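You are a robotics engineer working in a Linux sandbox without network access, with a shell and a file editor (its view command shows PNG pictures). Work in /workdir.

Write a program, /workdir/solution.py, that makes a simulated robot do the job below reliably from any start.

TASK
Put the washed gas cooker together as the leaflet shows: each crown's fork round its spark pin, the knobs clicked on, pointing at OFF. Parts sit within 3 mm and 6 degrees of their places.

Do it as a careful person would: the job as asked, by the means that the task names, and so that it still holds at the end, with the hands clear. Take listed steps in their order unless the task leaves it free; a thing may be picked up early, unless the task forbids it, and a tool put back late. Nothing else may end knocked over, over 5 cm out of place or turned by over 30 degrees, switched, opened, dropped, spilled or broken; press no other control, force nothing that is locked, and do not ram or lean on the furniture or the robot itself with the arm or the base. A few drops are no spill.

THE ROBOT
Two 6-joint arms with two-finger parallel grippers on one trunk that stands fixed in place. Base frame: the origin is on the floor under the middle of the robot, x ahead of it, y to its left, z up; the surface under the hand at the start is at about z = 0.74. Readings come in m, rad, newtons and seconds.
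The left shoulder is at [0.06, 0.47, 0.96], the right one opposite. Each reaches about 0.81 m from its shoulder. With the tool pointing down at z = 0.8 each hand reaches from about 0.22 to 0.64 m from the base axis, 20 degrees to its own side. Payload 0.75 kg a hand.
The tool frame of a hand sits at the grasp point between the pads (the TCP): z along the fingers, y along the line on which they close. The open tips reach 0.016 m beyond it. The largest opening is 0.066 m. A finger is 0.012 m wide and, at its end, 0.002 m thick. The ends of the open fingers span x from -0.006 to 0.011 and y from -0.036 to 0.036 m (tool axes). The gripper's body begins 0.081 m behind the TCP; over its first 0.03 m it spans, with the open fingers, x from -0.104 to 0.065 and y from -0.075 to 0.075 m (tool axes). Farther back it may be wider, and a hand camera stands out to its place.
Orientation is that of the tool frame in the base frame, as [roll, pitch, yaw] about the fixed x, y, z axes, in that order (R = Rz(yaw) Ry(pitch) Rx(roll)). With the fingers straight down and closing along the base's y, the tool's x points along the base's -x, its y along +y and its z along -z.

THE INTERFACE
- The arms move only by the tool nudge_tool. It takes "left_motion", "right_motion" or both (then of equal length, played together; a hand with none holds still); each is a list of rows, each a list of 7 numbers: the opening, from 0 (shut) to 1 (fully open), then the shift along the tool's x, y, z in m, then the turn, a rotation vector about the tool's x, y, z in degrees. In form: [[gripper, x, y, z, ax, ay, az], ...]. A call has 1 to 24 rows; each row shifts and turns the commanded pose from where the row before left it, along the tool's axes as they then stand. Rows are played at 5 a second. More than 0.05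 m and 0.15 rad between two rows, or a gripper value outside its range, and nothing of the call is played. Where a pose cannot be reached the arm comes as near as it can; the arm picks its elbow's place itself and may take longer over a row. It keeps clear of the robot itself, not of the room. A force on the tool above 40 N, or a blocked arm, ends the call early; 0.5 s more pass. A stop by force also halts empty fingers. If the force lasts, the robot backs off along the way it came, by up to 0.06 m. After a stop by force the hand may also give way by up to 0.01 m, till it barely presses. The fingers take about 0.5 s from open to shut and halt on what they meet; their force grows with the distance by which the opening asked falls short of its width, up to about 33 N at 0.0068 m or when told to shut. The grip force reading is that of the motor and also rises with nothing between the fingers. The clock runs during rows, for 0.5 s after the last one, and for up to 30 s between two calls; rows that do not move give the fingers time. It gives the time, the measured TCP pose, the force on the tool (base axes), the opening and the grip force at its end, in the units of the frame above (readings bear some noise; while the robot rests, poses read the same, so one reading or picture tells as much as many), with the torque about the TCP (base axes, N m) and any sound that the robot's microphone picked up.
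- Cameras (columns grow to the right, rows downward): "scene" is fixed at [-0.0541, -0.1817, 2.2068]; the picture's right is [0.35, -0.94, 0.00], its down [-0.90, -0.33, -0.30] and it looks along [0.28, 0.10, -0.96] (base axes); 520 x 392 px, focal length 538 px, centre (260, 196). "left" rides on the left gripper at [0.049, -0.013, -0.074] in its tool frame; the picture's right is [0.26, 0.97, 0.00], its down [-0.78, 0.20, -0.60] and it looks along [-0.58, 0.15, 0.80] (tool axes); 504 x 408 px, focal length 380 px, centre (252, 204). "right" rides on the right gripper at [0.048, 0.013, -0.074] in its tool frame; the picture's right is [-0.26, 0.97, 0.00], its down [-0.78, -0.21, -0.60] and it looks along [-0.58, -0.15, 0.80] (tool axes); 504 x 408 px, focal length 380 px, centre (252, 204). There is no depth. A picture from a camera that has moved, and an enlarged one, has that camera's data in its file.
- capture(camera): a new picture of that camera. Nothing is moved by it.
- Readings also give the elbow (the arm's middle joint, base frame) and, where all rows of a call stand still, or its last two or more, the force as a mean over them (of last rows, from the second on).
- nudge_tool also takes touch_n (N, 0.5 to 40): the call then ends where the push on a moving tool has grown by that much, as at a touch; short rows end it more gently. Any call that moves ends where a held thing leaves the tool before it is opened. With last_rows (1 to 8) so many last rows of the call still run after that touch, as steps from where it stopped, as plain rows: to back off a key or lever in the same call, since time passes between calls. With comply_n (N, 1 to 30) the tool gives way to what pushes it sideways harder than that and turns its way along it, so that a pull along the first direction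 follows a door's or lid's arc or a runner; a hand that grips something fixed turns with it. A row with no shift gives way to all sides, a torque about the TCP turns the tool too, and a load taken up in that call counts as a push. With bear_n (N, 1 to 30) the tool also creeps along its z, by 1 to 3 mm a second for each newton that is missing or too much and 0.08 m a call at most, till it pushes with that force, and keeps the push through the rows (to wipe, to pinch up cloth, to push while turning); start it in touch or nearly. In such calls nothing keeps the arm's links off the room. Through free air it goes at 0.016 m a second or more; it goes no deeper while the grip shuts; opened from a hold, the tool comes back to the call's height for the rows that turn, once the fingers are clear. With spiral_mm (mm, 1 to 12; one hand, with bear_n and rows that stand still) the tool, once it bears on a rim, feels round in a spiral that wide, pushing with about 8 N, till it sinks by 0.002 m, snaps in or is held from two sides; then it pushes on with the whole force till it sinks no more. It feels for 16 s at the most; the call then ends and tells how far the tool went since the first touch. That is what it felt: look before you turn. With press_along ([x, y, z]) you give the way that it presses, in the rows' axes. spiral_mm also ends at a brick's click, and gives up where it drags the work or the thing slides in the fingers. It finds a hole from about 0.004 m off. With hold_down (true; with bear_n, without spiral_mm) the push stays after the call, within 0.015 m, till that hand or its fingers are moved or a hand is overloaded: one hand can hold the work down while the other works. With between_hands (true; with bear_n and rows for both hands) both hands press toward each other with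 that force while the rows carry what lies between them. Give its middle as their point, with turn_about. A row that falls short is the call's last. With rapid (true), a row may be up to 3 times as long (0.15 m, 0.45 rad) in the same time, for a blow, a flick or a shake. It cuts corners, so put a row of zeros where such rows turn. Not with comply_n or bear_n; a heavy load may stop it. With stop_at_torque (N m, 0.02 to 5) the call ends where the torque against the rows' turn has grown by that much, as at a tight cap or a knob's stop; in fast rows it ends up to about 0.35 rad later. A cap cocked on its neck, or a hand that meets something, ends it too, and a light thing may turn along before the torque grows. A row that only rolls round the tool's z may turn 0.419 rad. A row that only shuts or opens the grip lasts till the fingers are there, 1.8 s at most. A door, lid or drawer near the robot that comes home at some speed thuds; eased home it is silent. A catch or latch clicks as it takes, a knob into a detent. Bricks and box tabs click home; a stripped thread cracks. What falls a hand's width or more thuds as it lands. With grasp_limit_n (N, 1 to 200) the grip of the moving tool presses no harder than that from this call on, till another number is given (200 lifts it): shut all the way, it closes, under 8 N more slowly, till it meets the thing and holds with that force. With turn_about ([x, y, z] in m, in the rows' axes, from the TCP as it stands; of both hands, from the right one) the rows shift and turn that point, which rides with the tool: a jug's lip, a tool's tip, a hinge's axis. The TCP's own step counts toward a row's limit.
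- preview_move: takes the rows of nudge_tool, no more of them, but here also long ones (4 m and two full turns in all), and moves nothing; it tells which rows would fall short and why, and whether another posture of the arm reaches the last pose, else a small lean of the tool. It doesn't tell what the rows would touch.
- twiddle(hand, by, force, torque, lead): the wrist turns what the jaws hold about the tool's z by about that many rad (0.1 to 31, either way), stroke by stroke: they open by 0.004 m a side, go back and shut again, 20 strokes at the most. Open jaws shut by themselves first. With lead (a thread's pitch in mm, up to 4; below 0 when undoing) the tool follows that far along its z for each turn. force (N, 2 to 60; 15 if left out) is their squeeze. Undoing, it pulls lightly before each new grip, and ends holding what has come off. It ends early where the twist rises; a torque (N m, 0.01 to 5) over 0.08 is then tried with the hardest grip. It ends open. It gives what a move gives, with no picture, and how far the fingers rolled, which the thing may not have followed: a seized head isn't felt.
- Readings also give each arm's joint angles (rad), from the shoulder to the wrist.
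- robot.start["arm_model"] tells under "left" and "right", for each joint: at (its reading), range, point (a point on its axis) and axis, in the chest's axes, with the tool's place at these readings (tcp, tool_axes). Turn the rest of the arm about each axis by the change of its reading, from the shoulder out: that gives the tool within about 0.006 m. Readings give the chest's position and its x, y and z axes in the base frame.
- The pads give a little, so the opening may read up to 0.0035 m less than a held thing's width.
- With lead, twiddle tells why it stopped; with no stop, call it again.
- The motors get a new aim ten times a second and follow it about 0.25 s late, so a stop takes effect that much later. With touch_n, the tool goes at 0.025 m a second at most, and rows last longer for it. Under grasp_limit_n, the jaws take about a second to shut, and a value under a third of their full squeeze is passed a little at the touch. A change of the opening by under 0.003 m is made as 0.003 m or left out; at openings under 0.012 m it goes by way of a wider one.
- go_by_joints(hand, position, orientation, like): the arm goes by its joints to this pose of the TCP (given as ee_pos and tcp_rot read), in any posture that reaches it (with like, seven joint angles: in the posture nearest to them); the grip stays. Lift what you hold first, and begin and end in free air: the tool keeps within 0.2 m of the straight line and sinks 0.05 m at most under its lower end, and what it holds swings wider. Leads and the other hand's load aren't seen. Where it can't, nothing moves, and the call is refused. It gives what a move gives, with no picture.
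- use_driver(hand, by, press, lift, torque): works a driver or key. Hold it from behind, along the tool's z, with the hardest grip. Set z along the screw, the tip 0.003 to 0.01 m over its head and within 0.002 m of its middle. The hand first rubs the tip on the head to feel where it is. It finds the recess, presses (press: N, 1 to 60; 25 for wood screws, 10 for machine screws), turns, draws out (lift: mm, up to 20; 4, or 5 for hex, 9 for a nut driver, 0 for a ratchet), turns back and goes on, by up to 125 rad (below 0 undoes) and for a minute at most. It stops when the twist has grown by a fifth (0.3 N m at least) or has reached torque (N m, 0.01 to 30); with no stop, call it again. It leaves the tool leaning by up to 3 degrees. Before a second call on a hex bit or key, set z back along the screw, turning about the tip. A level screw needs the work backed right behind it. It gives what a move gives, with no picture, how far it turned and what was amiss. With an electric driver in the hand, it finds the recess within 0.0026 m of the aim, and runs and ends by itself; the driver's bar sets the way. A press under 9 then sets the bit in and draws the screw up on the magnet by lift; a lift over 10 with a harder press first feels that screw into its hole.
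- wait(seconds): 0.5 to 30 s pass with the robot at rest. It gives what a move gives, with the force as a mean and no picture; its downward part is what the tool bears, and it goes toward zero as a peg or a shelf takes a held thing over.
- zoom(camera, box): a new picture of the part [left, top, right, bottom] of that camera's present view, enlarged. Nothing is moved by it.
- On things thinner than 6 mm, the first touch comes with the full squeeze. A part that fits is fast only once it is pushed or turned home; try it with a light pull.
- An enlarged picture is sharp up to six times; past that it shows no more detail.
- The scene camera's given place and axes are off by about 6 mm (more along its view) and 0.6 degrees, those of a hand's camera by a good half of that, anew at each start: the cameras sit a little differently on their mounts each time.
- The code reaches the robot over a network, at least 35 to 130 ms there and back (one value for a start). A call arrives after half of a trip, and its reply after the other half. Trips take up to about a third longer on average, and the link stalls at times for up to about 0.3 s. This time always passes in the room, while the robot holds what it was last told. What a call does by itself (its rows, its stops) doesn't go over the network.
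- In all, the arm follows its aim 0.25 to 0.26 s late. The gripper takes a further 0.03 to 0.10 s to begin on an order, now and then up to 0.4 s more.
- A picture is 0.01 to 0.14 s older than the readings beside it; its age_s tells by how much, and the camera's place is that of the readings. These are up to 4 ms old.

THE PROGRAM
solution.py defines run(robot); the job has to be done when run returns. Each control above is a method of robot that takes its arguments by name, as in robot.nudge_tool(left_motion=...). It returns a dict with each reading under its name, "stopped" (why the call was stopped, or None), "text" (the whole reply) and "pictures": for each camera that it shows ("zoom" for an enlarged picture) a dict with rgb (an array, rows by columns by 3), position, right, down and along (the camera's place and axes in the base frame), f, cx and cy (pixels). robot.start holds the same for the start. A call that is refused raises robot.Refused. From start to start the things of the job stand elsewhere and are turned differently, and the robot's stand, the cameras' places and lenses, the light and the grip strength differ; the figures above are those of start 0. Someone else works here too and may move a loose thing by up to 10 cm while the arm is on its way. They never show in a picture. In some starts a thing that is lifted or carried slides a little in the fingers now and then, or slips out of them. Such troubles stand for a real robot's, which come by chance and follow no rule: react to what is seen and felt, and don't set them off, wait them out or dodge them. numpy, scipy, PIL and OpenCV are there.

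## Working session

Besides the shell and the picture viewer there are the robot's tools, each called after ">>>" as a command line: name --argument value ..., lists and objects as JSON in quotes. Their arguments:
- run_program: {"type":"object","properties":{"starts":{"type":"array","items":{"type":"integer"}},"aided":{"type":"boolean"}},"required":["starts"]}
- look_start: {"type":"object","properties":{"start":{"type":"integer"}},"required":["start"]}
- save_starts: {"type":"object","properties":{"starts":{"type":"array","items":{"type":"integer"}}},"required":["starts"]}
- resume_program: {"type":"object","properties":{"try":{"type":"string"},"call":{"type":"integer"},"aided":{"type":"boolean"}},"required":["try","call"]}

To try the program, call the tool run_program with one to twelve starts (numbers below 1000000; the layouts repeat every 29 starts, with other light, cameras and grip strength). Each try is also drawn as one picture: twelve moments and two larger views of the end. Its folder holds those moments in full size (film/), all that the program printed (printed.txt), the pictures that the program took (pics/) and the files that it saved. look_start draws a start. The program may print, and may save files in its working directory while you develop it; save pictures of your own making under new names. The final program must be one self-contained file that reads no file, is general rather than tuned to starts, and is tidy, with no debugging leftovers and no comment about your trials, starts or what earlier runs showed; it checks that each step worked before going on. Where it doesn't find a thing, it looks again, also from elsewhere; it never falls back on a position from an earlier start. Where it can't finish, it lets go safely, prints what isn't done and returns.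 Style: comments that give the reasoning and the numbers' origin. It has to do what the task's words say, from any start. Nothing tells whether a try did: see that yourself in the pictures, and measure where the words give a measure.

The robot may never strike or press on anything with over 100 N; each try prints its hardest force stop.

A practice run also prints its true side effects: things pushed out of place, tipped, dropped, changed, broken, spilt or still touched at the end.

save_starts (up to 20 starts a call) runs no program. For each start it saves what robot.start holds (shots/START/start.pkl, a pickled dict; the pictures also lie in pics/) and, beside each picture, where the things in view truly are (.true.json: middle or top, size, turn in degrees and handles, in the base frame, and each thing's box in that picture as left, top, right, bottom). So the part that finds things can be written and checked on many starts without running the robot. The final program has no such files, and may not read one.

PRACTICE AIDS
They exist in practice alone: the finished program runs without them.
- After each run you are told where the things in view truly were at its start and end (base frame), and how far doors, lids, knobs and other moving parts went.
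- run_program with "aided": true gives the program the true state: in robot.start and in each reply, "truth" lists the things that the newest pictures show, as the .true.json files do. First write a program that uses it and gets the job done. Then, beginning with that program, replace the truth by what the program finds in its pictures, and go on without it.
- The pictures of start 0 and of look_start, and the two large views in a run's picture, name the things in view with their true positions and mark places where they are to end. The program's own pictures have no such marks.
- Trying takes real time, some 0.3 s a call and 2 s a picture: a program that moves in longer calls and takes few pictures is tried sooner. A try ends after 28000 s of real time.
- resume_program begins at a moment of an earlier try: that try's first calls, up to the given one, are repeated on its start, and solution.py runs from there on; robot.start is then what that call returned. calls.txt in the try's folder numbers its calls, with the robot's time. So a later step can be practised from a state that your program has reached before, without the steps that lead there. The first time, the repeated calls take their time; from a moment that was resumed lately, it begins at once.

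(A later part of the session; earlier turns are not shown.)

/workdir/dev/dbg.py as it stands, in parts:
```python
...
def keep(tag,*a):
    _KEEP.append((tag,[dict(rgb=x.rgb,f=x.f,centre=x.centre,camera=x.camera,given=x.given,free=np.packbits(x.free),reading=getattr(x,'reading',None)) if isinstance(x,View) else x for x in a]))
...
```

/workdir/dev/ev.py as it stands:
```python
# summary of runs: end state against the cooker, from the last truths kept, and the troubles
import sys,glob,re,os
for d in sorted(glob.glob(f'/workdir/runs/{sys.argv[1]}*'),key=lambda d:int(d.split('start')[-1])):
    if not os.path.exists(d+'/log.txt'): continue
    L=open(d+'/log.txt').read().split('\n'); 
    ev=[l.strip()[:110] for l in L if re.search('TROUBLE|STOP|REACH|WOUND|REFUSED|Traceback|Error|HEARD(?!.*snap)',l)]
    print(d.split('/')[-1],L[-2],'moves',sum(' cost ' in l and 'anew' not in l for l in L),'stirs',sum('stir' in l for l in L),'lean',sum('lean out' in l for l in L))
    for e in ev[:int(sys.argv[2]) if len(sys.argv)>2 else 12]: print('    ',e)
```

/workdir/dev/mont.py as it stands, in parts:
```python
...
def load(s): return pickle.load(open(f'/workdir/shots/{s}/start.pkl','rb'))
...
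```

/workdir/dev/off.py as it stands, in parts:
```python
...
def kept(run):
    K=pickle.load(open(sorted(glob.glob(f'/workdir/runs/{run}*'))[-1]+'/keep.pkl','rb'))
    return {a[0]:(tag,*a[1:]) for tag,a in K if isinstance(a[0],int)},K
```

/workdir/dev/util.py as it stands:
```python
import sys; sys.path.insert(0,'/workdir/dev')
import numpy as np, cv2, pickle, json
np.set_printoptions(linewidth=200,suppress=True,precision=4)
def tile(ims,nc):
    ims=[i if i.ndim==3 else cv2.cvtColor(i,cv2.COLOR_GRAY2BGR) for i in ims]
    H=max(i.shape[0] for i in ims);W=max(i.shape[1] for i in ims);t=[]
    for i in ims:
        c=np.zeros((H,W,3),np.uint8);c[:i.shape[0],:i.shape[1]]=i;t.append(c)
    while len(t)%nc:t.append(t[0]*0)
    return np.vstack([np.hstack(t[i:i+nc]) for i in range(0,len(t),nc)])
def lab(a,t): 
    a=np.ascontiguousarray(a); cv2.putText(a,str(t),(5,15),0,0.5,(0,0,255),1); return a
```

>>> run_program --starts '[13,28,42,57,17,5]' --aided true

```text
start 13: the program ran to its end; ended at 1134 s after 831 calls; force stops 0; side effects: none; picture: runs/036_start13/film.png
truly, at the start (base frame, m): table-top gas cooker middle [0.447, 0.064, 0.781], turned -91.0 degrees; large flame crown middle [0.656, -0.063, 0.75], turned 11.0 degrees; large flame cap middle [0.747, -0.281, 0.746], turned 126.0 degrees; round pot support middle [0.439, 0.464, 0.763], turned 92.0 degrees; small flame crown middle [0.621, 0.353, 0.75], turned -57.0 degrees; small flame cap middle [0.611, 0.043, 0.746], turned -101.0 degrees; round pot support middle [0.623, 0.497, 0.763], turned 153.0 degrees; medium flame crown middle [0.688, 0.126, 0.75], turned -29.0 degrees; medium flame cap middle [0.629, -0.275, 0.746], turned 55.0 degrees; round pot support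 middle [0.401, -0.298, 0.763], turned -7.0 degrees; gas knob middle [0.512, -0.265, 0.753], turned 162.0 degrees; gas knob middle [0.516, -0.341, 0.753], turned -102.0 degrees; gas knob middle [0.627, -0.189, 0.753], turned 47.0 degrees
truly, at the end (base frame, m): table-top gas cooker middle [0.447, 0.064, 0.781], turned -91.0 degrees; large flame crown middle [0.465, 0.229, 0.815], turned -91.0 degrees; large flame cap middle [0.459, 0.229, 0.826], turned -171.0 degrees; round pot support middle [0.46, 0.064, 0.821], turned -1.0 degrees; small flame crown middle [0.464, 0.063, 0.815], turned -91.0 degrees; small flame cap middle [0.459, 0.063, 0.826], turned 50.0 degrees; round pot support middle [0.461, 0.228, 0.821], turned 89.0 degrees; medium flame cap middle [0.457, -0.102, 0.826], turned 72.0 degrees; round pot support middle [0.456, -0.101, 0.821], turned -1.0 degrees; gas knob middle [0.356, 0.23, 0.813], turned -91.0 degrees; gas knob middle [0.353, -0.1, 0.813], turned -90.0 degrees; gas knob middle [0.355, 0.065, 0.813], turned -90.0 degrees
knob: the fingers did not close on it

start 28: the program ran to its end; ended at 1341 s after 920 calls; force stops 0; side effects: gs knob on the floor; picture: runs/036_start28/film.png
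truly, at the start (base frame, m): table-top gas cooker middle [0.419, 0.0, 0.781], turned -89.0 degrees; large flame crown middle [0.682, -0.08, 0.75], turned -20.0 degrees; large flame cap middle [0.683, -0.31, 0.746], turned -161.0 degrees; round pot support middle [0.437, 0.364, 0.763], turned -112.0 degrees; small flame crown middle [0.682, 0.248, 0.75], turned -145.0 degrees; small flame cap middle [0.591, -0.085, 0.746], turned -36.0 degrees; round pot support middle [0.642, 0.375, 0.763], turned -17.0 degrees; medium flame crown middle [0.65, 0.093, 0.75], turned -101.0 degrees; medium flame cap middle [0.585, 0.002, 0.746], turned -90.0 degrees; round pot support middle [0.355, -0.364, 0.763], turned 63.0 degrees; gas knob middle [0.628, -0.404, 0.753], turned 31.0 degrees; gas knob middle [0.482, -0.374, 0.753], turned -104.0 degrees; gas knob middle [0.589, -0.251, 0.753], turned -149.0 degrees
truly, at the end (base frame, m): table-top gas cooker middle [0.419, 0.0, 0.781], turned -89.0 degrees; large flame crown middle [0.433, 0.166, 0.815], turned -88.0 degrees; large flame cap middle [0.427, 0.166, 0.826], turned -90.0 degrees; round pot support middle [0.431, 0.001, 0.821], turned -88.0 degrees; small flame crown middle [0.435, 0.0, 0.815], turned -86.0 degrees; small flame cap middle [0.429, -0.001, 0.826], turned -2.0 degrees; round pot support middle [0.43, 0.165, 0.821], turned 0.0 degrees; medium flame cap middle [0.432, -0.166, 0.826], turned -179.0 degrees; round pot support middle [0.433, -0.166, 0.821], turned 0.0 degrees; gas knob middle [0.329, -0.166, 0.813], turned -89.0 degrees; gas knob middle [0.327, -0.001, 0.813], turned -88.0 degrees
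medium cap: it is not where it was
knob: it is not where it was
knob: no grasp reaches it
knob: no grasp reaches it
knob: no grasp reaches it
knob: no grasp reaches it
knob: no grasp reaches it
knob: no grasp reaches it
knob: no grasp reaches it
Not done: a knob is not on its seat.

start 42: the program ran to its end; ended at 1121 s after 825 calls; force stops 0; side effects: none; picture: runs/036_start42/film.png
truly, at the start (base frame, m): table-top gas cooker middle [0.447, 0.064, 0.781], turned -91.0 degrees; large flame crown middle [0.656, -0.063, 0.75], turned 11.0 degrees; large flame cap middle [0.747, -0.281, 0.746], turned 126.0 degrees; round pot support middle [0.439, 0.464, 0.763], turned 92.0 degrees; small flame crown middle [0.621, 0.353, 0.75], turned -57.0 degrees; small flame cap middle [0.611, 0.043, 0.746], turned -101.0 degrees; round pot support middle [0.623, 0.497, 0.763], turned 153.0 degrees; medium flame crown middle [0.688, 0.126, 0.75], turned -29.0 degrees; medium flame cap middle [0.629, -0.275, 0.746], turned 55.0 degrees; round pot support middle [0.401, -0.298, 0.763], turned -7.0 degrees; gas knob middle [0.512, -0.265, 0.753], turned 162.0 degrees; gas knob middle [0.516, -0.341, 0.753], turned -102.0 degrees; gas knob middle [0.627, -0.189, 0.753], turned 47.0 degrees
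truly, at the end (base frame, m): table-top gas cooker middle [0.447, 0.064, 0.781], turned -91.0 degrees; large flame crown middle [0.465, 0.229, 0.815], turned -92.0 degrees; large flame cap middle [0.459, 0.23, 0.826], turned -170.0 degrees; round pot support middle [0.458, 0.063, 0.821], turned -1.0 degrees; small flame crown middle [0.463, 0.064, 0.815], turned -89.0 degrees; small flame cap middle [0.458, 0.065, 0.826], turned 39.0 degrees; round pot support middle [0.459, 0.229, 0.821], turned 89.0 degrees; medium flame cap middle [0.455, -0.102, 0.826], turned 74.0 degrees; round pot support middle [0.456, -0.102, 0.821], turned -1.0 degrees; gas knob middle [0.355, 0.065, 0.813], turned -91.0 degrees; gas knob middle [0.353, -0.1, 0.813], turned -90.0 degrees; gas knob middle [0.356, 0.23, 0.813], turned -92.0 degrees

start 57: the program ran to its end; ended at 1422 s after 1071 calls; force stops 0; side effects: gs knob on the floor; picture: runs/036_start57/film.png
truly, at the start (base frame, m): table-top gas cooker middle [0.419, 0.0, 0.781], turned -89.0 degrees; large flame crown middle [0.683, -0.08, 0.75], turned -20.0 degrees; large flame cap middle [0.683, -0.31, 0.746], turned -161.0 degrees; round pot support middle [0.437, 0.364, 0.763], turned -112.0 degrees; small flame crown middle [0.682, 0.248, 0.75], turned -145.0 degrees; small flame cap middle [0.592, -0.084, 0.746], turned -36.0 degrees; round pot support middle [0.642, 0.375, 0.763], turned -17.0 degrees; medium flame crown middle [0.65, 0.093, 0.75], turned -101.0 degrees; medium flame cap middle [0.585, 0.002, 0.746], turned -90.0 degrees; round pot support middle [0.355, -0.364, 0.763], turned 63.0 degrees; gas knob middle [0.628, -0.404, 0.753], turned 31.0 degrees; gas knob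 middle [0.482, -0.374, 0.753], turned -104.0 degrees; gas knob middle [0.589, -0.251, 0.753], turned -149.0 degrees
truly, at the end (base frame, m): table-top gas cooker middle [0.413, 0.002, 0.781], turned -88.0 degrees; large flame crown middle [0.424, 0.168, 0.815], turned -88.0 degrees; large flame cap middle [0.418, 0.169, 0.826], turned -84.0 degrees; round pot support middle [0.426, 0.003, 0.821], turned -178.0 degrees; small flame crown middle [0.431, 0.003, 0.815], turned -86.0 degrees; small flame cap middle [0.426, 0.003, 0.826], turned -5.0 degrees; round pot support middle [0.42, 0.167, 0.821], turned -89.0 degrees; medium flame crown middle [0.436, -0.163, 0.815], turned -90.0 degrees; medium flame cap middle [0.431, -0.163, 0.826], turned 150.0 degrees; round pot support middle [0.432, -0.163, 0.821], turned 91.0 degrees; gas knob middle [0.327, -0.166, 0.813], turned -90.0 degrees; gas knob middle [0.321, -0.001, 0.813], turned -88.0 degrees
medium cap: the hand came down on something
knob: it is not where it was
knob: it is not where it was
knob: no grasp reaches it
knob: it is not where it was
knob: no grasp reaches it
knob: it is not where it was
knob: it is not where it was
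knob: no grasp reaches it
Not done: a knob is not on its seat.

start 17: the program ran to its end; ended at 971 s after 697 calls; force stops 1, the hardest at 40 N; side effects: none; picture: runs/036_start17/film.png
truly, at the start (base frame, m): table-top gas cooker middle [0.325, 0.065, 0.781], turned -87.0 degrees; large flame crown middle [0.546, -0.124, 0.75], turned 149.0 degrees; large flame cap middle [0.489, -0.379, 0.746], turned -60.0 degrees; round pot support middle [0.333, 0.42, 0.763], turned -91.0 degrees; small flame crown middle [0.573, 0.295, 0.75], turned -83.0 degrees; small flame cap middle [0.528, 0.204, 0.746], turned -82.0 degrees; round pot support middle [0.52, 0.447, 0.763], turned 63.0 degrees; medium flame crown middle [0.614, 0.176, 0.75], turned 145.0 degrees; medium flame cap middle [0.505, 0.064, 0.746], turned -71.0 degrees; round pot support middle [0.295, -0.423, 0.763], turned -11.0 degrees; gas knob middle [0.328, -0.253, 0.753], turned -76.0 degrees; gas knob middle [0.483, -0.261, 0.753], turned 150.0 degrees; gas knob middle [0.635, -0.198, 0.753], turned -65.0 degrees
truly, at the end (base frame, m): table-top gas cooker middle [0.325, 0.065, 0.781], turned -87.0 degrees; large flame crown middle [0.334, 0.231, 0.815], turned -89.0 degrees; large flame cap middle [0.328, 0.232, 0.826], turned 2.0 degrees; round pot support middle [0.338, 0.066, 0.821], turned -87.0 degrees; small flame crown middle [0.343, 0.066, 0.815], turned -87.0 degrees; small flame cap middle [0.338, 0.065, 0.826], turned -100.0 degrees; round pot support middle [0.328, 0.23, 0.821], turned 2.0 degrees; medium flame cap middle [0.344, -0.099, 0.826], turned -59.0 degrees; round pot support middle [0.344, -0.1, 0.821], turned 93.0 degrees;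 gas knob middle [0.233, 0.061, 0.813], turned -87.0 degrees; gas knob middle [0.24, -0.104, 0.813], turned -90.0 degrees; gas knob middle [0.226, 0.226, 0.813], turned -89.0 degrees

start 5: the program ran to its end; ended at 1038 s after 737 calls; force stops 0; side effects: none; picture: runs/036_start5/film.png
truly, at the start (base frame, m): table-top gas cooker middle [0.383, 0.11, 0.781], turned -90.0 degrees; large flame crown middle [0.635, 0.075, 0.75], turned 105.0 degrees; large flame cap middle [0.646, -0.135, 0.746], turned 11.0 degrees; round pot support middle [0.3, 0.45, 0.763], turned -75.0 degrees; small flame crown middle [0.618, 0.178, 0.75], turned 26.0 degrees; small flame cap middle [0.547, 0.052, 0.746], turned 63.0 degrees; round pot support middle [0.53, 0.443, 0.763], turned -174.0 degrees; medium flame crown middle [0.64, 0.273, 0.75], turned -150.0 degrees; medium flame cap middle [0.652, 0.373, 0.746], turned -42.0 degrees; round pot support middle [0.372, -0.349, 0.763], turned 132.0 degrees; gas knob middle [0.497, -0.208, 0.753], turned 110.0 degrees; gas knob middle [0.557, -0.335, 0.753], turned -126.0 degrees; gas knob middle [0.582, -0.22, 0.753], turned -7.0 degrees
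truly, at the end (base frame, m): table-top gas cooker middle [0.383, 0.11, 0.781], turned -90.0 degrees; large flame crown middle [0.4, 0.275, 0.815], turned -90.0 degrees; large flame cap middle [0.394, 0.275, 0.826], turned 111.0 degrees; round pot support middle [0.395, 0.276, 0.821], turned 0.0 degrees; small flame crown middle [0.401, 0.109, 0.815], turned -90.0 degrees; small flame cap middle [0.396, 0.109, 0.826], turned 22.0 degrees; round pot support middle [0.396, 0.111, 0.821], turned 180.0 degrees; medium flame crown middle [0.401, -0.055, 0.815], turned -89.0 degrees; medium flame cap middle [0.395, -0.055, 0.826], turned -88.0 degrees; round pot support middle [0.395, -0.055, 0.821], turned 180.0 degrees; gas knob middle [0.291, 0.275, 0.813], turned -88.0 degrees; gas knob middle [0.291, -0.055, 0.813], turned -89.0 degrees; gas knob middle [0.291, 0.11, 0.813], turned -89.0 degrees
pot support: the left arm stopped: stopped in row 5 (left hand): the held thing left the tool; the commanded pose is now the measured one
```

```bash
cd /workdir/dev; python ev.py 036; cat lg.sh; ./lg.sh 036_start28 '^knob' '' 170 | head -80
```

```text
036_start5 calls 737 real 1037 moves 17 stirs 39 lean 0
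     STOP 383 stopped in row 5 (left hand): the held thing left the tool; the commanded pose is now the measured on
     TROUBLE pot support the left arm stopped: stopped in row 5 (left hand): the held thing left the tool; the comm
036_start13 calls 831 real 1041 moves 21 stirs 13 lean 0
     TROUBLE knob the fingers did not close on it
036_start17 calls 697 real 962 moves 16 stirs 29 lean 0
     STOP 627 stopped in row 1 (left hand): the force on the tool passed its limit at 40 N (the readings are from a
036_start28 calls 920 real 1131 moves 21 stirs 24 lean 0
     TROUBLE medium cap it is not where it was
     HEARD 659 'thud, thud'
     TROUBLE knob it is not where it was
     TROUBLE knob no grasp reaches it
     TROUBLE knob no grasp reaches it
     TROUBLE knob no grasp reaches it
     TROUBLE knob no grasp reaches it
     TROUBLE knob no grasp reaches it
     TROUBLE knob no grasp reaches it
     TROUBLE knob no grasp reaches it
036_start42 calls 825 real 1035 moves 22 stirs 14 lean 0
036_start57 calls 1071 real 1279 moves 26 stirs 37 lean 0
     TROUBLE medium cap the hand came down on something
     HEARD 761 'thud, thud'
     TROUBLE knob it is not where it was
     TROUBLE knob it is not where it was
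     TROUBLE knob no grasp reaches it
     TROUBLE knob it is not where it was
     TROUBLE knob no grasp reaches it
     TROUBLE knob it is not where it was
     TROUBLE knob it is not where it was
     TROUBLE knob no grasp reaches it
#!/bin/bash
# lg.sh RUN [from-pattern] [grep -v pattern]
d=$(ls -d /workdir/runs/$1* | tail -1)
sed -n "/${2:-final cost\|relay cost}/,\$p" $d/log.txt | tr -s ' ' | sed 's/\[ /[/g' | grep -v '^ File\|^ *[~^]*$' | awk '/^ de /{l=l"|"substr($0,5); next} {if(l){print " de" l; l=""}; print}' | grep -v "${3:-xxxx}" | cut -c1-${4:-400}
knob right final cost 0.8 lean 0 grip 0 t=847
 [130/c598] find knob share 0.88 hits 158 [5.9 1.6 1.7 -0.3 0.3 -1. ]
 anew right True cost 0.6 lean 0 1.05
 de|[1.7 0.1 22.4] f4 e|[1. 0.2 13.7] f2 e|[3.7 0.7 11. ] f2 |[2.6 0.8 7.9] f2 |[1.2 1. 2.3] f3 |[0.6 1.1 -0.2] f2 
 at grasp [-0.5 -1.4 0.1 -1. -0.5 0.3] tip [0.6 1.1 -0.2] [-22.3 -3.5 1.6]
 width 10.7 11.4
 [131/c608] held knob share 0.92 hits 105 [0.8 -0.1 -1.3 -0.4 0.6 -1.5]
 [132/c610] held knob share 0.90 hits 103 [-0.2 0.1 0.8 -0. -0.4 -0. ]
 [133/c610] cooker share 0.79 hits 43 [-0. -0.3 -0.4 0. 0. -0. ]
 de|[-0.6 -0.2 13.9] f4 e|[-1.4 -0.2 7.2] f2 e|[0.8 3. 7.5] f0 
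 [134/c615] held knob share 0.92 hits 106 [0. -0.1 -0.1 -0.1 0.1 -0. ]
 [135/c615] cooker share 0.85 hits 9 [0. 0. 0. 0. -0. 0.]
 hover [0.8 2.9 20.4 -0.6 0.5 -0. ]
 de|[0.8 2.9 7.4] f0 w|[0.9 3.3 6.6] f2 we|[1.3 3. 6.4] f2 we|[2.8 1.7 6.2] f3 we|[3.3 1.1 6.3] f4 we|[2. 1.5 5.8] f2 |[1.2 0.8 3.7] f3 |[0.2 0.1 1.1] f5 
 mouth [0.2 0.1 14.1 -1.3 1. -0.3]
 stir [-0.7 -0.7 7.8 -1.8 1.5 -0.3] [0.6 -0.1 4.4]
 stir [-1. -0.8 2.3 -2.1 2. -0.5] [2.1 1.9 5.1]
 sink [-0.9 -0.8 2.2 -2.1 1.9 -0.4] [2.2 1.9 8.5]
 sink [-0.6 -0.5 2. -2. 1.8 -0.4] [0.9 1.3 12.6]
 press [3.7 4.3 5.2] [328.6 -167.7 800.5] 
 press [3.9 5.6 8. ] [328.6 -167.8 800.2] 
 press [6.2 7.3 12.4] [328.6 -167.8 799.8] 
 HEARD 631 'snap'
 press [3.4 3.4 12.6] [328.7 -168.1 798.9] snap
 end [-0.4 -0.3 0.9 -1.8 1.6 -0.6]
 opened [0.1 0.1 0.1]
 [136/c637] check knob share 0.88 hits 159 [0.7 0.6 -0.5 3. -1.4 3.3]
 [137/c637] cooker share 0.79 hits 16 [0.1 -0.4 -0.3 0. 0. -0.2]
 OFF SEAT [-0. 0.4 0.5 1.3 0.3 2.6]
knob right relay cost 3.1 lean 0 grip 0 t=912
 [138/c639] find knob share 0.91 hits 165 [-2.9 -1.6 1.3 0.2 -0. -0.7]
 anew right False cost 3.0 lean 0 0.75
 de|[-0.4 1.1 20.3] f4 e|[1.4 2.7 13.3] f3 we|[1.2 2.6 7.4] f2 w|[0.9 1.7 5.9] f1 |[0.3 1.2 2.3] f3 |[0.4 0.7 1.6] f4 |[0.1 0.4 0.5] f4 
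 at grasp [-0.2 -0.5 -0.5 -0.5 -0.1 0.1] tip [0.1 0.4 0.5] [4. 2.6 4.2]
 width 10.7 11.4
 [139/c650] held knob share 0.89 hits 100 [-1.1 0.3 -0.7 0.4 -0.6 0.1]
 de|[0.2 -0.4 19.9] f4 e|[0.8 1.8 11.4] f2 |[0.8 0.9 7. ] f1 |[0.7 1.8 6. ] f3 |[0. -0.2 3.1] f3 |[-1.2 -2.8 -3.4] f2 
 HEARD 659 'thud, thud'
 opened [-0.1 -0.3 -0.3]
 [140/c662] findT knob share 0.14 hits 26 [11.9 9.3 -3.5 10.1 -6.5 -135.9]
TROUBLE knob it is not where it was
 opened [0.1 -0. -1. ]
 blob [530. 196.] [('knob', 0.09, -36)]
 blob [470. 40.] [('knob', 0.21, -24)]
 blob [406. -216.] [('knob', 0.28, -12)]
 blob [474. -40.] [('knob', 0.18, -28)]
 blob [478. -208.] [('knob', 0.23, -21)]
 blob [478. 136.] [('knob', 0.27, -14)]
 blob [478. -136.] [('knob', 0.26, -16)]
 blob [394. -36.] [('knob', 0.21, -23)]
 blob [394. 212.] [('knob', 0.28, -12)]
 blob [394. -136.] [('knob', 0.2, -26)]
 blob [486. 0.] [('knob', 0.17, -32)]
 blob [478. 204.] [('knob', 0.23, -21)]
 blob [394. 36.] [('knob', 0.24, -18)]
 blob [398. 128.] [('knob', 0.26, -14)]
 blob [281.1 -49.2] [('knob', 0.11, -32)]
 blob [280.7 -0.9] [('knob', 0.08, -41)]
 blob [280.5 -70.5] [('knob', 0.2, -22)]
 blob [340.1 95.9] [('knob', 0.15, -34)]
 blob [188.6 -8.6] [('knob', 0.22, -21)]
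 blob [188.5 22.8] [('knob', 0.24, -14)]
 blob [342.8 204.7] [('knob', 0.19, -22)]
 blob [277.9 182. ] [('knob', 0.14, -36)]
 blob [311.8 159.4] [('knob', 0.2, -29)]
 blob [282.6 69.9] [('knob', 0.11, -33)]
 blob [282.3 92.9] [('knob', 0.1, -35)]
 blob [282.9 48.4] [('knob', 0.09, -33)]
 blob [485. 234.5] [('knob', 0.32, -6)]
 blob [539.6 235.5] [('knob', 0.02, -23)]
 blob [374.6 233.5] [('knob', 0.18, -27)]
 blob [347.5 -204.2] [('knob', 0.18, -22)]
 blob [344.9 -66.3] [('knob', 0.18, -30)]
 blob [281. -131.] [('knob', 0.13, -39)]
 blob [549.3 -227. ] [('knob', 0.01, -19)]
 blob [492.9 -230.1] [('knob', 0.31, -5)]
 blob [440.2 -232.1] [('knob', 0.31, -5)]
 blob [245. 490.] [('knob', 0.2, -25)]
 blob [245.8 517.6] [('knob', 0.22, -25)]
 blob [224.6 487.4] [('knob', 0.2, -24)]
```

View /workdir/runs/036_start28/film.png

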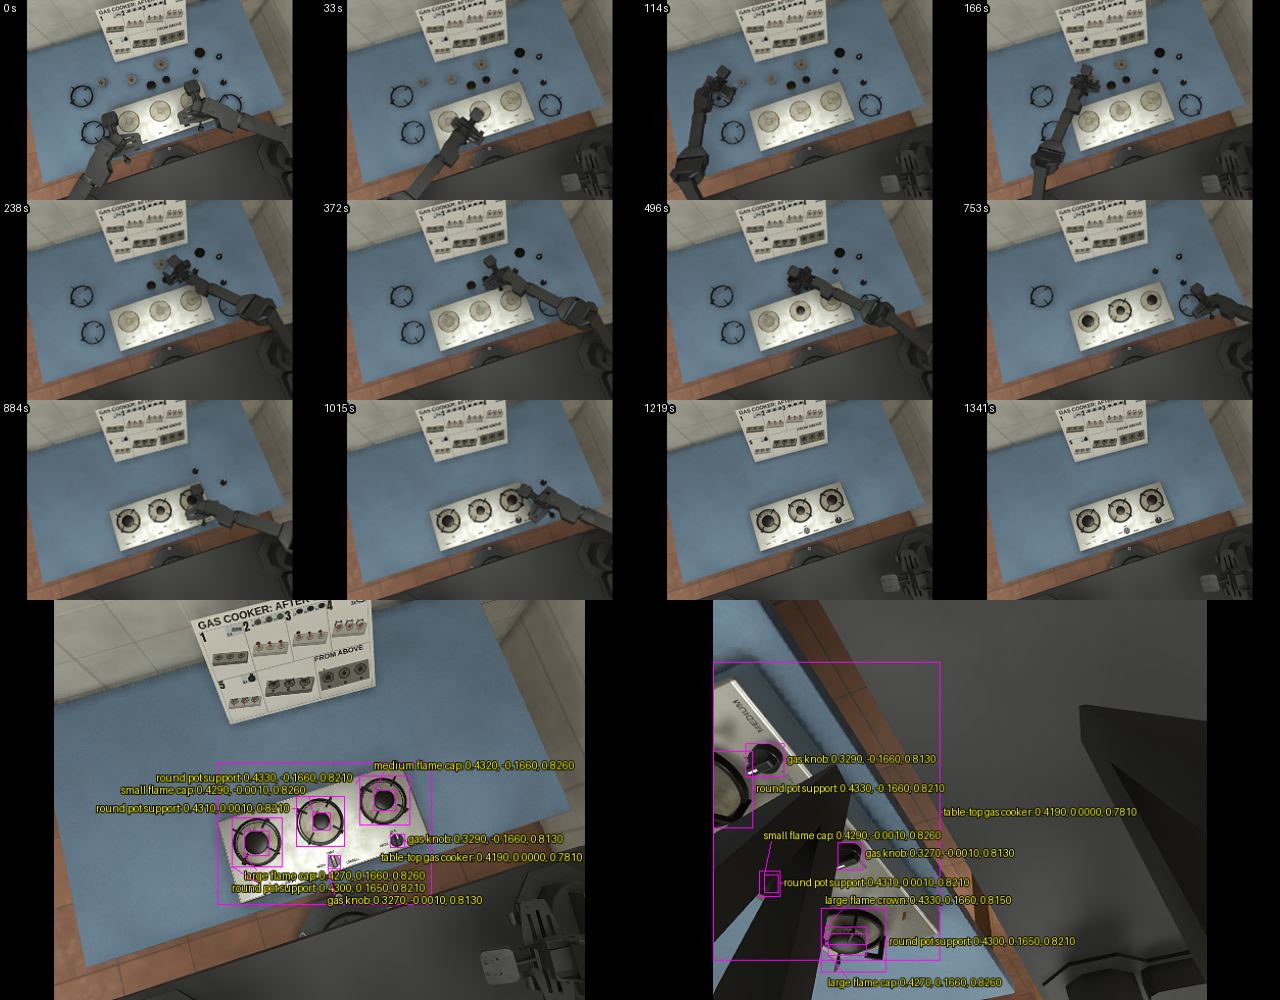

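```bash
cd /workdir/dev; cat src/55_room.py; cat src/50_survey.py
```

```text
# ---------------------------------------------------------------- room to move

class Room:
    """How high things stand over each spot. The hand comes from above, so that is all it needs."""

    def __init__(self, calibration, parts):
        self.calibration, self.parts, self.sizes = calibration, parts, [None] * 3
        self.relief = np.zeros(MAP.shape[:2])
        self.bare = np.zeros(MAP.shape[:2])

    @property
    def cooker(self):
        return self.calibration.cooker

    @property
    def table(self):
        return self.cooker[2, 3] - COOKER_HEIGHT

    def seat(self, part):
        return self.cooker @ part.home

    def hide_parts(self, view, but=()):
        for part in self.parts:
            if part not in but and part.pose is not None:
                for hull in part.hulls:
                    view.hide(apply(part.pose, hull), 5)

    def on_cooker(self, places, margin=0.0):
        local = (places[..., :2] - self.cooker[:2, 3]) @ self.cooker[:2, :2]
        return ((local[..., 0] > COOKER_FRONT - margin) & (local[..., 0] < COOKER_BACK + margin)
                & (abs(local[..., 1]) < COOKER_SIDE + margin))

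    def floor(self, places, margin=0.0):
        return self.table + COOKER_HEIGHT * self.on_cooker(places, margin)

    @staticmethod
    def read(image, places):
        cells = np.round((places[..., :2] - MAP[0, 0]) / CELL).astype(int)
        return image[tuple(np.moveaxis(np.clip(cells, 0, np.array(image.shape) - 1), -1, 0))]

    def posts(self, without=None):
        """The cooker's fittings and the parts as upright cylinders: x, y, radius, top."""
        fittings = np.array([each for y in BURNERS for each in (
            (0, y, DISH_FOOT, DISH_HEIGHT), (0, y, SOCKET["large"], SOCKET_HEIGHT),
            (PIN_X["medium"], y, 7 * MM, PIN_HEIGHT), (STEM_X, y, STEM_RADIUS, STEM_HEIGHT))] + [INLET])
        fittings[:, [0, 1, 3]] = apply(self.cooker, fittings[:, [0, 1, 3]])
        return np.vstack([fittings] + [part.posts() for part in self.parts
                                       if part is not without and part.pose is not None])

    def headroom(self, points, margin, without=None):
        """By how much the lowest of the points (last axis but one) clears what stands within `margin` of it."""
        height = np.maximum(self.floor(points, margin), self.table + self.read(self.relief, points))
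        height = np.maximum(height, DECK_TOP * (points[..., 0] < DECK_FRONT + margin))
        low, high = points[..., :2].reshape(-1, 2).min(0), points[..., :2].reshape(-1, 2).max(0)
        for x, y, radius, top in self.posts(without):
            if np.all(low - radius - margin < (x, y)) and np.all((x, y) < high + radius + margin):
                near = np.hypot(points[..., 0] - x, points[..., 1] - y) < radius + margin
                height = np.maximum(height, top * near)
        return (points[..., 2] - height).min(-1)

    def is_free(self, places, part, gap):
        """Whether a part could stand flat at these places, `gap` from others, on the bare table or the cooker's top."""
        free = (self.on_cooker(places, -part.foot - 8 * MM)
                | ~self.on_cooker(places, part.radius + 2 * gap) & (self.read(self.bare, places) > part.radius + gap))
        free &= places[..., 0] > DECK_FRONT + part.radius + 2 * gap
        for x, y, radius, _ in self.posts(part):
            free &= np.hypot(places[..., 0] - x, places[..., 1] - y) > radius + part.radius + gap
        return free

    def spots(self, part, shoulders, goal):
        """A few places to set a part down at, handy for the arms at these shoulders and else near the goal."""
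        places = MAP[::2, ::2].reshape(-1, 2)
        spots = np.c_[places, self.floor(places)][self.is_free(places, part, 14 * MM)]
        # An upright hand works best at up to 0.5 m from its shoulder.
        far = np.max([np.hypot(*(spots - shoulder)[:, :2].T) for shoulder in shoulders], 0).clip(0.5)
        chosen = []
        for spot in spots[np.argsort(far + 0.1 * np.linalg.norm(spots - goal, axis=1))]:
            if all(norm(spot - other) > 50 * MM for other in chosen):
                chosen.append(spot)
                if len(chosen) == 6:
                    break
        return chosen


# ---------------------------------------------------------------- choosing grasps

HEADINGS = np.arange(72) * 5 * DEG
LEANS = np.r_[np.arange(0, 25, 5), np.arange(25, 51, 2.5)] * DEG
# Setting a part down and taking it anew is worth as much as a lean of 45 degrees.
RELAY_COST = 2.25
# What it costs to pass closer than this to something; the hand strays by a few millimetres.
# Brushing past is the last resort: the rounded edges guide the soft arm by.
BRUSHING_COST = 20.0
MARGINS = ((12 * MM, 1.0), (8 * MM, 2.0), (5 * MM, 4.0), (2 * MM, BRUSHING_COST), (-1.5 * MM, np.inf))
Move = collections.namedtuple("Move", "cost arm grip grasp target")


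def spun(table, yaw):
    """A table over headings in the room, read by headings about a part that has this yaw."""
    return np.roll(table, -int(round(yaw / HEADINGS[1])), 0)


class Hold:
    """One arm with one grip on one part. Its tables run over all headings and leans."""

    def __init__(self, room, arm, part, grip):
        self.room, self.arm, self.part, self.grip = room, arm, part, grip
        self.grasps = np.array([[grip.pose(heading, lean) for lean in LEANS] for heading in HEADINGS])
        self.points, shut = (arm.hull(opening) @ self.grasps[..., :3, :3].swapaxes(-1, -2) + self.grasps[..., None, :3, 3]
                             for opening in (grip.opening, grip.width))
        # All but the fingers' ends keeps a margin below it too; heights are surer than places.
        self.sag = 0.6 * np.outer(arm.hull(grip.opening)[:, 2] < -10 * MM, UP)
        self.own = np.where(part.in_the_way(self.points) | part.in_the_way(shut), np.inf, grip.cost)
        if grip.headings:
            self.own[~np.isin(np.round(HEADINGS / DEG), grip.headings)] = np.inf

    def costs(self, place, seated=False):
        """How awkward it is to take or leave the part at a place."""
        costs = np.full(self.own.shape, np.inf)
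        poses = level(place) @ self.grasps
        near = self.arm.stretch(poses) < STRETCH
        if near.any() and not (seated and self.grip.makeshift):
            # On a seat, the fingertips are meant to come close to the burner's own fittings.
            minded = self.points[0, 0, :, 2] > (30 * MM if seated else 0)
            points, sag = (self.points[near] + place)[:, minded], self.sag[minded]
            costs[near] = sum(np.where(self.room.headroom(points - margin * sag, margin, self.part) > 0, 0, cost)
                              for margin, cost in MARGINS)
            for h, l in np.argwhere(np.isfinite(costs)):
                costs[h, l] += self.arm.strain(poses[h, l]) + (LEANS[l] / (30 * DEG)) ** 2
        # Trouble would merely repeat itself in the same pose, so the hand is turned by some 25 degrees.
        for pose in self.part.shunned:
            if norm(pose[:3, 3] - place) < 0.12:
                costs += np.exp(((poses[..., :3, :3] * pose[:3, :3]).sum((2, 3)) - 3) / (25 * DEG) ** 2)
        if seated:
            # Within 2 cm of full stretch the hand moves in jerks, too coarse for a seat.
            costs += (LEANS / self.part.easy_lean) ** 4 + ((self.arm.stretch(poses) - 0.56).clip(0) / 0.01) ** 2
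        return costs

    def best(self, here, yaw, there, place, yaws):
        """The cheapest move between two tables, over the yaws at which it may end. The part
        is carried level, so the lean stays the same and the heading turns with it."""
        taken = spun(here, yaw) + self.own
        totals = np.array([taken + spun(there, each) for each in yaws])
        k, h, l = np.unravel_index(totals.argmin(), totals.shape)
        return Move(totals[k, h, l], self.arm, self.grip, self.grasps[h, l], level(place, yaws[k]))


def plan(room, arms, part):
    """The next move for a part, and whether it ends on the seat or only at a spot on the way."""
    holds = [Hold(room, arm, part, grip) for arm in arms for grip in part.grips]
    seat, yaw = room.seat(part)[:3, 3], yaw_of(part.pose)
    seat_yaws = yaw_of(room.cooker) + np.arange(0, 2 * np.pi - 1e-6, part.period or HEADINGS[1])
    # Its height is the least sure of its measures, and it cannot be lower than what it stands on.
    place = np.r_[part.pose[:2, 3], max(part.pose[2, 3], room.floor(part.pose[:3, 3]))]
    taking = [hold.costs(place) for hold in holds]
    seating = [hold.costs(seat, seated=True) for hold in holds]

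    def cheapest(starts, start_yaw, ends, place, yaws):
        return min((hold.best(here, start_yaw, there, place, yaws) for hold, here, there in zip(holds, starts, ends)),
                   key=lambda move: move.cost)

    def handiest(tables):
        return holds[int(np.argmin([table.min() for table in tables]))].arm.shoulder

    best = direct = cheapest(taking, yaw, seating, seat, seat_yaws)
    if direct.cost > min((spun(here, yaw) + hold.own).min() for hold, here in zip(holds, taking)) + RELAY_COST:
        for spot in room.spots(part, (handiest(taking), handiest(seating)), seat):
            there = [hold.costs(spot) for hold in holds]
            for turn in HEADINGS[::2] if part.period else [0.0]:
                first = cheapest(taking, yaw, there, spot, [turn] if part.period else HEADINGS)
                cost = first.cost + RELAY_COST + cheapest(there, turn, seating, seat, seat_yaws).cost + norm(spot - seat)
                if cost < best.cost:
                    best = first._replace(cost=cost)
    if best.cost > BRUSHING_COST:
        best = min(best, *shoves_for(room, holds, part, place), direct, key=lambda move: move.cost)
    if not np.isfinite(best.cost):
        raise Trouble("no grasp reaches it")
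    return best, best is direct


def shoves_for(room, holds, part, place):
    """Close behind the cooker and far from both shoulders, there may be room for shut fingers
    only. These are the moves by which they shove the part to where one of the holds can take it."""
    yaw = yaw_of(part.pose)
    for arm, grip in itertools.product(dict.fromkeys(hold.arm for hold in holds), part.shoves):
        pusher = Hold(room, arm, part, grip)
        costs = spun(pusher.costs(place), yaw) + pusher.own
        for h, length in itertools.product(np.argsort(costs.min(1))[:2], (20 * MM, 30 * MM, 42 * MM)):
            way = place + np.outer((0.5, 1), rot_z(yaw + HEADINGS[h]) @ unit(np.array([grip.back, -grip.aside, 0])) * length)
            if np.isfinite(costs[h].min()) and room.is_free(way, part, 2 * MM).all() and np.all(room.floor(way) == room.floor(place)):
                after = min((spun(hold.costs(way[1]), yaw) + hold.own).min() for hold in holds)
                if np.isfinite(after): say('   shoves', arm.side[0], part.shoves.index(grip), f'{costs[h].min():.1f} {after:.1f}', (way[1, :2] / MM).round().tolist())  #DBG
                yield Move(costs[h].min() + after, arm, grip, pusher.grasps[h, costs[h].argmin()], level(way[1], yaw))


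# ---------------------------------------------------------------- the fixed camera

# The table is at "about 0.74"; the cooker, once found, gives the exact height.
TABLE_GUESS = 0.74
# A map of all that the arms can reach.
CELL = 4 * MM
MAP = np.dstack(np.meshgrid(np.arange(0.05, 0.95, CELL), np.arange(-0.9, 0.9, CELL), indexing="ij"))


def disc(radius):
    steps = np.arange(-int(radius / CELL), int(radius / CELL) + 1) * CELL
    return (np.hypot(*np.meshgrid(steps, steps)) <= radius).astype(np.uint8)


def mean_over(image, outer, inner=0.0):
    """The mean of a map over a disc or ring round each cell."""
    steps = np.arange(-int(outer / CELL) - 1, int(outer / CELL) + 2) * CELL
    r = np.hypot(*np.meshgrid(steps, steps))
    kernel = np.clip((outer - r) / CELL + 0.5, 0, 1) * (np.clip((r - inner) / CELL + 0.5, 0, 1) if inner else 1)
    return cv2.filter2D(image.astype(np.float32), -1, kernel / kernel.sum())


def fit_cooker(view, guesses):
    """The best fit of the cooker near some guesses; its stems and edges tell which side is its front."""
    found = max((view.fit(cooker_outline(["medium"] * 3), guess @ level(yaw=turn),
                          [5 * MM, 5 * MM, 0.2 * MM, 0.02 * DEG, 0.02 * DEG, 2 * DEG])
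                 for guess in guesses for turn in (0, np.pi)), key=lambda fit: fit.hits)
    say('  cooker fit', found.hits, found.share, T6(found.pose))  #DBG
    if found.share < 0.25:
        raise Trouble("the cooker was not found")
    return level(found.pose[:3, 3], yaw_of(found.pose))


def cooker_in(view):
    """Find the cooker anywhere in a view from well above, by its row of three dishes."""
    poses = np.tile(level((0, 0, TABLE_GUESS + COOKER_HEIGHT)), (MAP[..., 0].size, 1, 1))
    poses[:, :2, 3] = MAP.reshape(-1, 2)
    rims = circle((0, 0, DISH_HEIGHT / 2), (DISH_FOOT + DISH_TOP) / 2, 48)
    blur = max(1.0, round(2.5 * MM * view.f / (view.camera[2, 3] - TABLE_GUESS)))
    dishes = view.match(lambda eye: rims, poses, blur).reshape(MAP.shape[:2])
    best, yaws = np.zeros_like(dishes), np.zeros_like(dishes)
    for yaw in np.arange(0, np.pi, DEG):
        step = rot_z(yaw)[:2, 1] * BURNERS[0] / CELL
        row = sum(np.roll(dishes, np.round(k * step).astype(int), (0, 1)) for k in (-1, 0, 1))
        best, yaws = np.maximum(best, row), np.where(row > best, yaw, yaws)
    # Pot supports pass for dishes, so the whole outline decides among the likeliest rows.
    peaks = (best * (best == cv2.dilate(best, disc(20 * MM)))).ravel()
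    return fit_cooker(view, [poses[cell] @ level(yaw=yaws.flat[cell]) for cell in np.argsort(-peaks)[:8]])


class Scene:
    """The fixed camera. `error` takes its stated pose to the calibrated one."""

    def __init__(self, robot):
        self.robot, self.error, self.last, self.first = robot, frame(), None, None

    def look(self):
        self.last = View(self.robot.capture(camera="scene")["pictures"]["scene"])
        self.last.camera = self.error @ self.last.given
        return self.last

    def zoom(self, pose, reach):
        """An enlarged picture of what lies within `reach` of a place."""
        middle = self.last.project(apply(inv(self.error @ self.last.given), pose[:3, 3]))
        half, size = reach * self.last.scale(pose), self.last.rgb.shape[1::-1]
        box = np.r_[np.maximum(middle - half, 0), np.minimum(middle + half, size)]
        view = View(self.robot.zoom(camera="scene", box=box.tolist())["pictures"]["zoom"])
        view.camera = self.error @ view.given
        return view

    def find_cooker(self):
        rough = cooker_in(self.look())
        return fit_cooker(self.zoom(rough, COOKER_SIDE + 20 * MM), [rough])

    def align(self, room):
        """Put the camera's pose right by the cooker; it is given to 1.5 cm and 0.6 degrees."""
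        view, outline = self.zoom(room.cooker, COOKER_SIDE + 40 * MM), cooker_outline(room.sizes)
        guesses = grid(room.cooker, 30 * MM, MM)
        found = view.fit(outline, guesses[view.match(outline, guesses, 2.0).argmax()],
                         [5 * MM, 5 * MM, 15 * MM] + [0.6 * DEG] * 3)
        note('align', None, found, room.cooker, view, outline)  #DBG
        if found.share > 0.3:
            self.error = room.cooker @ inv(found.pose) @ self.error

    def map(self, room):
        """Enter the bare table and what stands behind it in the room's maps. Returns places where parts may be."""
        view = self.look()
        self.first = self.first or view
        pixels = view.pixels(np.dstack([MAP, room.floor(MAP) + 10 * MM]))
        colours, seen = view.sample(view.rgb, pixels), view.sample(view.free, pixels) > 0
        view.hide(apply(room.cooker, COOKER_BOX), 1)
        cooker = seen & (view.sample(view.free, pixels) == 0)
        table = np.median(colours[room.on_cooker(MAP, 0.15) & seen & ~cooker], 0)
        # The cooker is compared with how it looked while bare.
        usual = np.where(cooker[..., None], view.sample(self.first.rgb, pixels), table)
        strange = np.maximum(strangeness(colours, usual), ~seen)
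        # No part is wider than 7 cm but for the supports' thin rings.
        foreign = cv2.morphologyEx(np.uint8(strange > 0.5), cv2.MORPH_OPEN, disc(36 * MM))
        foreign = cv2.dilate(foreign & ~cooker, disc(12 * MM))
        room.bare = CELL * cv2.distanceTransform(1 - foreign, cv2.DIST_L2, 3)
        # The leaflet leans back at 70 degrees; whatever else lies beyond the bare table is taken for the same.
        room.relief = np.minimum(np.tan(70 * DEG) * CELL * np.cumsum(foreign * (MAP[..., 0] > room.cooker[0, 3] + 0.1), 0), 0.3)
        keep('map', strange, foreign, room.relief, ~cooker | room.on_cooker(MAP))  #DBG
        return [each for each in blobs(strange, ~cooker | room.on_cooker(MAP)) if not room.read(foreign, each[0])]


def strangeness(colours, usual):
    """0 where a colour is the usual one, or that in shadow; 1 where it is plainly another."""
    ratio = np.log((colours + 4.0) / (usual + 4.0))
    grey = ratio.mean(-1)
    hue = np.linalg.norm(ratio - grey[..., None], axis=-1)
    return np.clip(np.maximum(hue / 0.15 - 0.6, abs(grey) / 0.4 - 1.2), 0, 1)


def blobs(strange, shown):
    """Cells of a map round which something of a part's size stands out, the plainest first."""
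    def mean(outer, inner=0.0):
        return mean_over(strange * shown, outer, inner) / np.maximum(mean_over(shown, outer, inner), 0.4)

    discs = [mean(r) - mean(r + 14 * MM, r + 5 * MM) for r in np.arange(15, 31, 5) * MM]
    rings = mean(61 * MM, 53 * MM) - mean(48 * MM, 38 * MM)
    found = []
    for score, is_ring in ((np.max(discs, 0), False), (rings, True)):
        peaks = (score == cv2.dilate(score, disc(28 * MM))) & (score > 0.2)
        found += [(score[tuple(cell)], MAP[tuple(cell)], is_ring) for cell in np.argwhere(peaks)]
    return [each[1:] for each in sorted(found, key=lambda each: -each[0])]


def likely_poses(view, part, room):
    """The three places in a view at which edges run most like the part's round outline."""
    pixels = np.argwhere(view.free[::3, ::3])[:, ::-1] * 3.0
    places = np.vstack([view.on_plane(pixels, height) for height in (room.table, room.cooker[2, 3])])
    places = places[(abs(places[:, 2] - room.floor(places)) < MM) & (np.linalg.norm(places - view.camera[:3, 3], axis=1) < 0.45)]
    poses = np.tile(np.eye(4), (len(places), 1, 1))
    poses[:, :3, 3] = places
    scores = view.match(solid_outline(part.solids[:part.round_solids]), poses, 2.0) if len(poses) else []
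    for _ in range(3 * (len(poses) > 0)):
        yield poses[scores.argmax()]
        scores[np.linalg.norm(places - places[scores.argmax()], axis=1) < 20 * MM] = -1
```

```bash
cd /workdir/runs/036_start28; sed -n '655,661p' calls.txt | cut -c1-260; python - <<'EOF'
import glob
print(sorted(glob.glob('*'))[:8])
print([f for f in sorted(glob.glob('pics/*')) if any(k in f for k in ('13','14'))][-30:])
EOF
```

```text
655 944.2 s nudge_tool
656 945.0 s nudge_tool
657 945.8 s nudge_tool
658 946.5 s go_by_joints
659 947.9 s nudge_tool
660 949.3 s nudge_tool
661 951.7 s nudge_tool
['calls.txt', 'film', 'film.png', 'keep.pkl', 'log.txt', 'o001.jpg', 'o002.jpg', 'o003.jpg']
['pics/014_left.json', 'pics/014_left.png', 'pics/133_left.json', 'pics/133_left.png', 'pics/138_right.json', 'pics/138_right.png', 'pics/513_left.json', 'pics/513_left.png', 'pics/814_right.json', 'pics/814_right.png']
```

```bash
cd /workdir/dev; cat dbg.py; cat src/00_head.py; cat tr.py
```

```text
# ---- dev harness
import re as _re, pickle, time as _time, os as _os, traceback as _tb
np.set_printoptions(linewidth=250,suppress=True,precision=1)
_LOG=open('log.txt','w'); _KEEP=[]; _N=[0]; _R=[None]
def T6(p): return to_twist(p)*[1e3,1e3,1e3,57.3,57.3,57.3]
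def say(*a):
    print(_re.sub(r"np.float64\((.*?)\)",r"\1"," ".join(str(round(x,2) if isinstance(x,float) else x) for x in a)),file=_LOG,flush=True)
def keep(tag,*a):
    _KEEP.append((tag,[dict(rgb=x.rgb,f=x.f,centre=x.centre,camera=x.camera,given=x.given,free=np.packbits(x.free),reading=getattr(x,'reading',None)) if isinstance(x,View) else x for x in a]))
def note(tag,part,found,prior,view,outline=None):
    _N[0]+=1; outline=outline or part.outline
    say(f'  [{_N[0]}/c{_R[0].n}] {tag} {part.name if part else ""} share {found.share:.2f} hits {found.hits:.0f}',T6(inv(prior)@found.pose))
    a=(255*(view.rgb[:,:,::-1]/255.)**.6).astype(np.uint8); a=np.ascontiguousarray(a); a[view.free==0]//=np.array([1,1,2],np.uint8)
    P,_=outline(apply(inv(found.pose),view.camera[:3,3])); uv=view.pixels(apply(found.pose,P))
    for u in np.round(uv[view.is_free(uv)]).astype(int): a[u[1],u[0]]=(0,0,255)
    cv2.putText(a,f'{_N[0]} {tag} {found.share:.2f}',(5,15),0,0.5,(0,0,255),1); cv2.imwrite(f'o{_N[0]:03d}.jpg',a,[1,93])
    keep(tag,_N[0],part.name if part else None,found.pose,prior,view,_R[0].truth)
class Spy:
    def __init__(s,r): s.r=r; s.start=r.start; s.Refused=r.Refused; s.n=0; s.truth=None; _R[0]=s
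    def __getattr__(s,name):
        def f(**k):
            s.n+=1; o=getattr(s.r,name)(**k); s.truth=o.get('truth',s.truth)
            if o.get('stopped'): say('   STOP',s.n,o['stopped'],o.get('time'))
            if 'out of reach' in o.get('text',''): say('   REACH',s.n,[l for l in o['text'].split('\n') if 'out of reach' in l][0][:200])
            if o.get('heard'): say('   HEARD',s.n,repr(o.get('heard')))
            return o
        return f
_run=run
def run(robot):
    t=_time.time()
    try: _run(Spy(robot))
    except Exception:
        say(_tb.format_exc()); print(_tb.format_exc()[-600:])
    say('calls',_R[0].n,'real',round(_time.time()-t))
    pickle.dump(_KEEP,open('keep.pkl','wb'))
"""Put the washed gas cooker together: crowns, caps, pot supports, then knobs.

The fixed camera finds the cooker and the parts. Each hand's camera is then
calibrated against its own fingers and against the cooker, because the joint
readings are degrees off. Every part is measured before the grasp, in the hand
and on its seat by fitting a model of its edges to the picture. A part that one
arm cannot carry to its seat with a nearly upright hand is first set down where
that arm, or the other one, can take it well.

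Lengths are in metres, angles in radians, poses are 4 x 4 matrices in the base
frame unless their name says otherwise.
"""
import collections
import contextlib
import itertools

import cv2
import numpy as np
from scipy.spatial.transform import Rotation

MM = 0.001
DEG = np.pi / 180
UP = np.array([0.0, 0.0, 1.0])


class Trouble(Exception):
    """A step did not work out; the caller looks again and retries."""


# ---------------------------------------------------------------- poses

def rot_y(a):
    c, s = np.cos(a), np.sin(a)
    return np.array([[c, 0, s], [0, 1, 0], [-s, 0, c]])


def rot_z(a):
    c, s = np.cos(a), np.sin(a)
    return np.array([[c, -s, 0], [s, c, 0], [0, 0, 1]])


def frame(position=(0, 0, 0), axes=np.eye(3)):
    pose = np.eye(4)
    pose[:3, :3], pose[:3, 3] = axes, position
    return pose


def level(position=(0, 0, 0), yaw=0.0):
    return frame(position, rot_z(yaw))


def inv(pose):
    return frame(-pose[:3, :3].T @ pose[:3, 3], pose[:3, :3].T)


def apply(pose, points):
    return np.asarray(points) @ pose[:3, :3].T + pose[:3, 3]


def from_twist(twist):
    """Pose from six numbers: a shift and a rotation vector."""
    return frame(twist[:3], cv2.Rodrigues(np.array(twist[3:], float))[0])


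def to_twist(pose):
    return np.r_[pose[:3, 3], Rotation.from_matrix(pose[:3, :3]).as_rotvec()]


def shifted(pose, shift):
    return frame(pose[:3, 3] + shift, pose[:3, :3])


def blend(a, b, share):
    return a @ from_twist(share * to_twist(inv(a) @ b))


def spread_at(pose, deviations):
    """The covariance, in a thing's own frame, of errors in the frame in which it has this pose."""
    errors = np.array([to_twist(inv(pose) @ from_twist(1e-5 * axis) @ pose) / 1e-5 for axis in np.eye(6)]).T * deviations
    return errors @ errors.T


def yaw_of(pose):
    return np.arctan2(pose[1, 0] - pose[0, 1], pose[0, 0] + pose[1, 1])


def tilt_of(pose):
    return np.arccos(np.clip(pose[2, 2], -1, 1))


def wrap(angle, period=2 * np.pi):
    return (angle + period / 2) % period - period / 2


def norm(vector):
    return float(np.linalg.norm(vector))


def unit(vectors):
    return vectors / (np.linalg.norm(vectors, axis=-1, keepdims=True) + 1e-12)


def hand_axes(heading, lean):
    """Fingers down, then leant toward `heading`, the way the hand's camera looks.

    The fingers always close along a level line."""
    return rot_z(heading) @ rot_y(-lean) @ np.diag([-1.0, 1.0, -1.0])


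from off import *
import sys
N,K=kept(sys.argv[1]); a,b=map(int,sys.argv[2].split('-')); last=None
for n in range(a,b+1):
    if n not in N or not N[n][-1]: continue
    s=[(x['name'].replace('flame ','').replace('round pot ',''),*np.round(np.array(x['centre'])*1e3).astype(int).tolist(),int(x['yaw']),x['tilt']) for x in N[n][-1] if any(w in x['name'] for w in sys.argv[3:])]
    d=[e for e in s if not last or e not in last]; last=s
    if d: print(n,N[n][0],N[n][1],str(d).replace("'",'').replace(',',''))
```

```bash
cd /workdir/dev; cat > t60.py <<'EOF'
from off import *
import sys, pickle
rows=[]
for run in sys.argv[1:]:
    K=pickle.load(open(f'/workdir/runs/{run}/keep.pkl','rb'))
    m=[a for t,a in K if t=='map']
    strange,foreign,relief,shown=m[1]
    img=np.dstack([strange*255,foreign*160,(~shown)*255]).astype(np.uint8)[::-1,::-1]
    rows.append(cv2.resize(img,None,fx=1.4,fy=1.4,interpolation=cv2.INTER_NEAREST))
while len(rows)%2: rows.append(rows[0]*0)
cv2.imwrite('a.png',np.vstack([np.hstack(rows[i:i+2]) for i in range(0,len(rows),2)]))
EOF
python t60.py 036_start28 036_start57 036_start13 036_start17 036_start5; grep -n "DECK" src/*.py | head; python - <<'EOF'
from off import *
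N,K=kept('036_start28')
print(N[140][3][:3,3] if 140 in N else None, N[140][2][:3,3])
N,K=kept('036_start57')
for n in N:
    if N[n][1]=='knob' and N[n][0].startswith('find'): print(n,N[n][3][:3,3].round(3).tolist())
EOF
```

```text
src/35_arm.py:21:DECK_FRONT, DECK_TOP = 0.18, 0.835
src/55_room.py:53:        height = np.maximum(height, DECK_TOP * (points[..., 0] < DECK_FRONT + margin))
src/55_room.py:65:        free &= places[..., 0] > DECK_FRONT + part.radius + 2 * gap
[0.2408 0.0492 0.7338] [0.252  0.039  0.7304]
152 [0.632, -0.407, 0.738]
153 [0.628, -0.407, 0.739]
162 [0.593, -0.253, 0.738]
164 [0.241, 0.057, 0.733]
166 [0.306, 0.179, 0.738]
169 [0.485, -0.377, 0.738]
183 [0.306, 0.183, 0.738]
186 [0.306, 0.182, 0.738]
188 [0.31, -0.207, 0.787]
```

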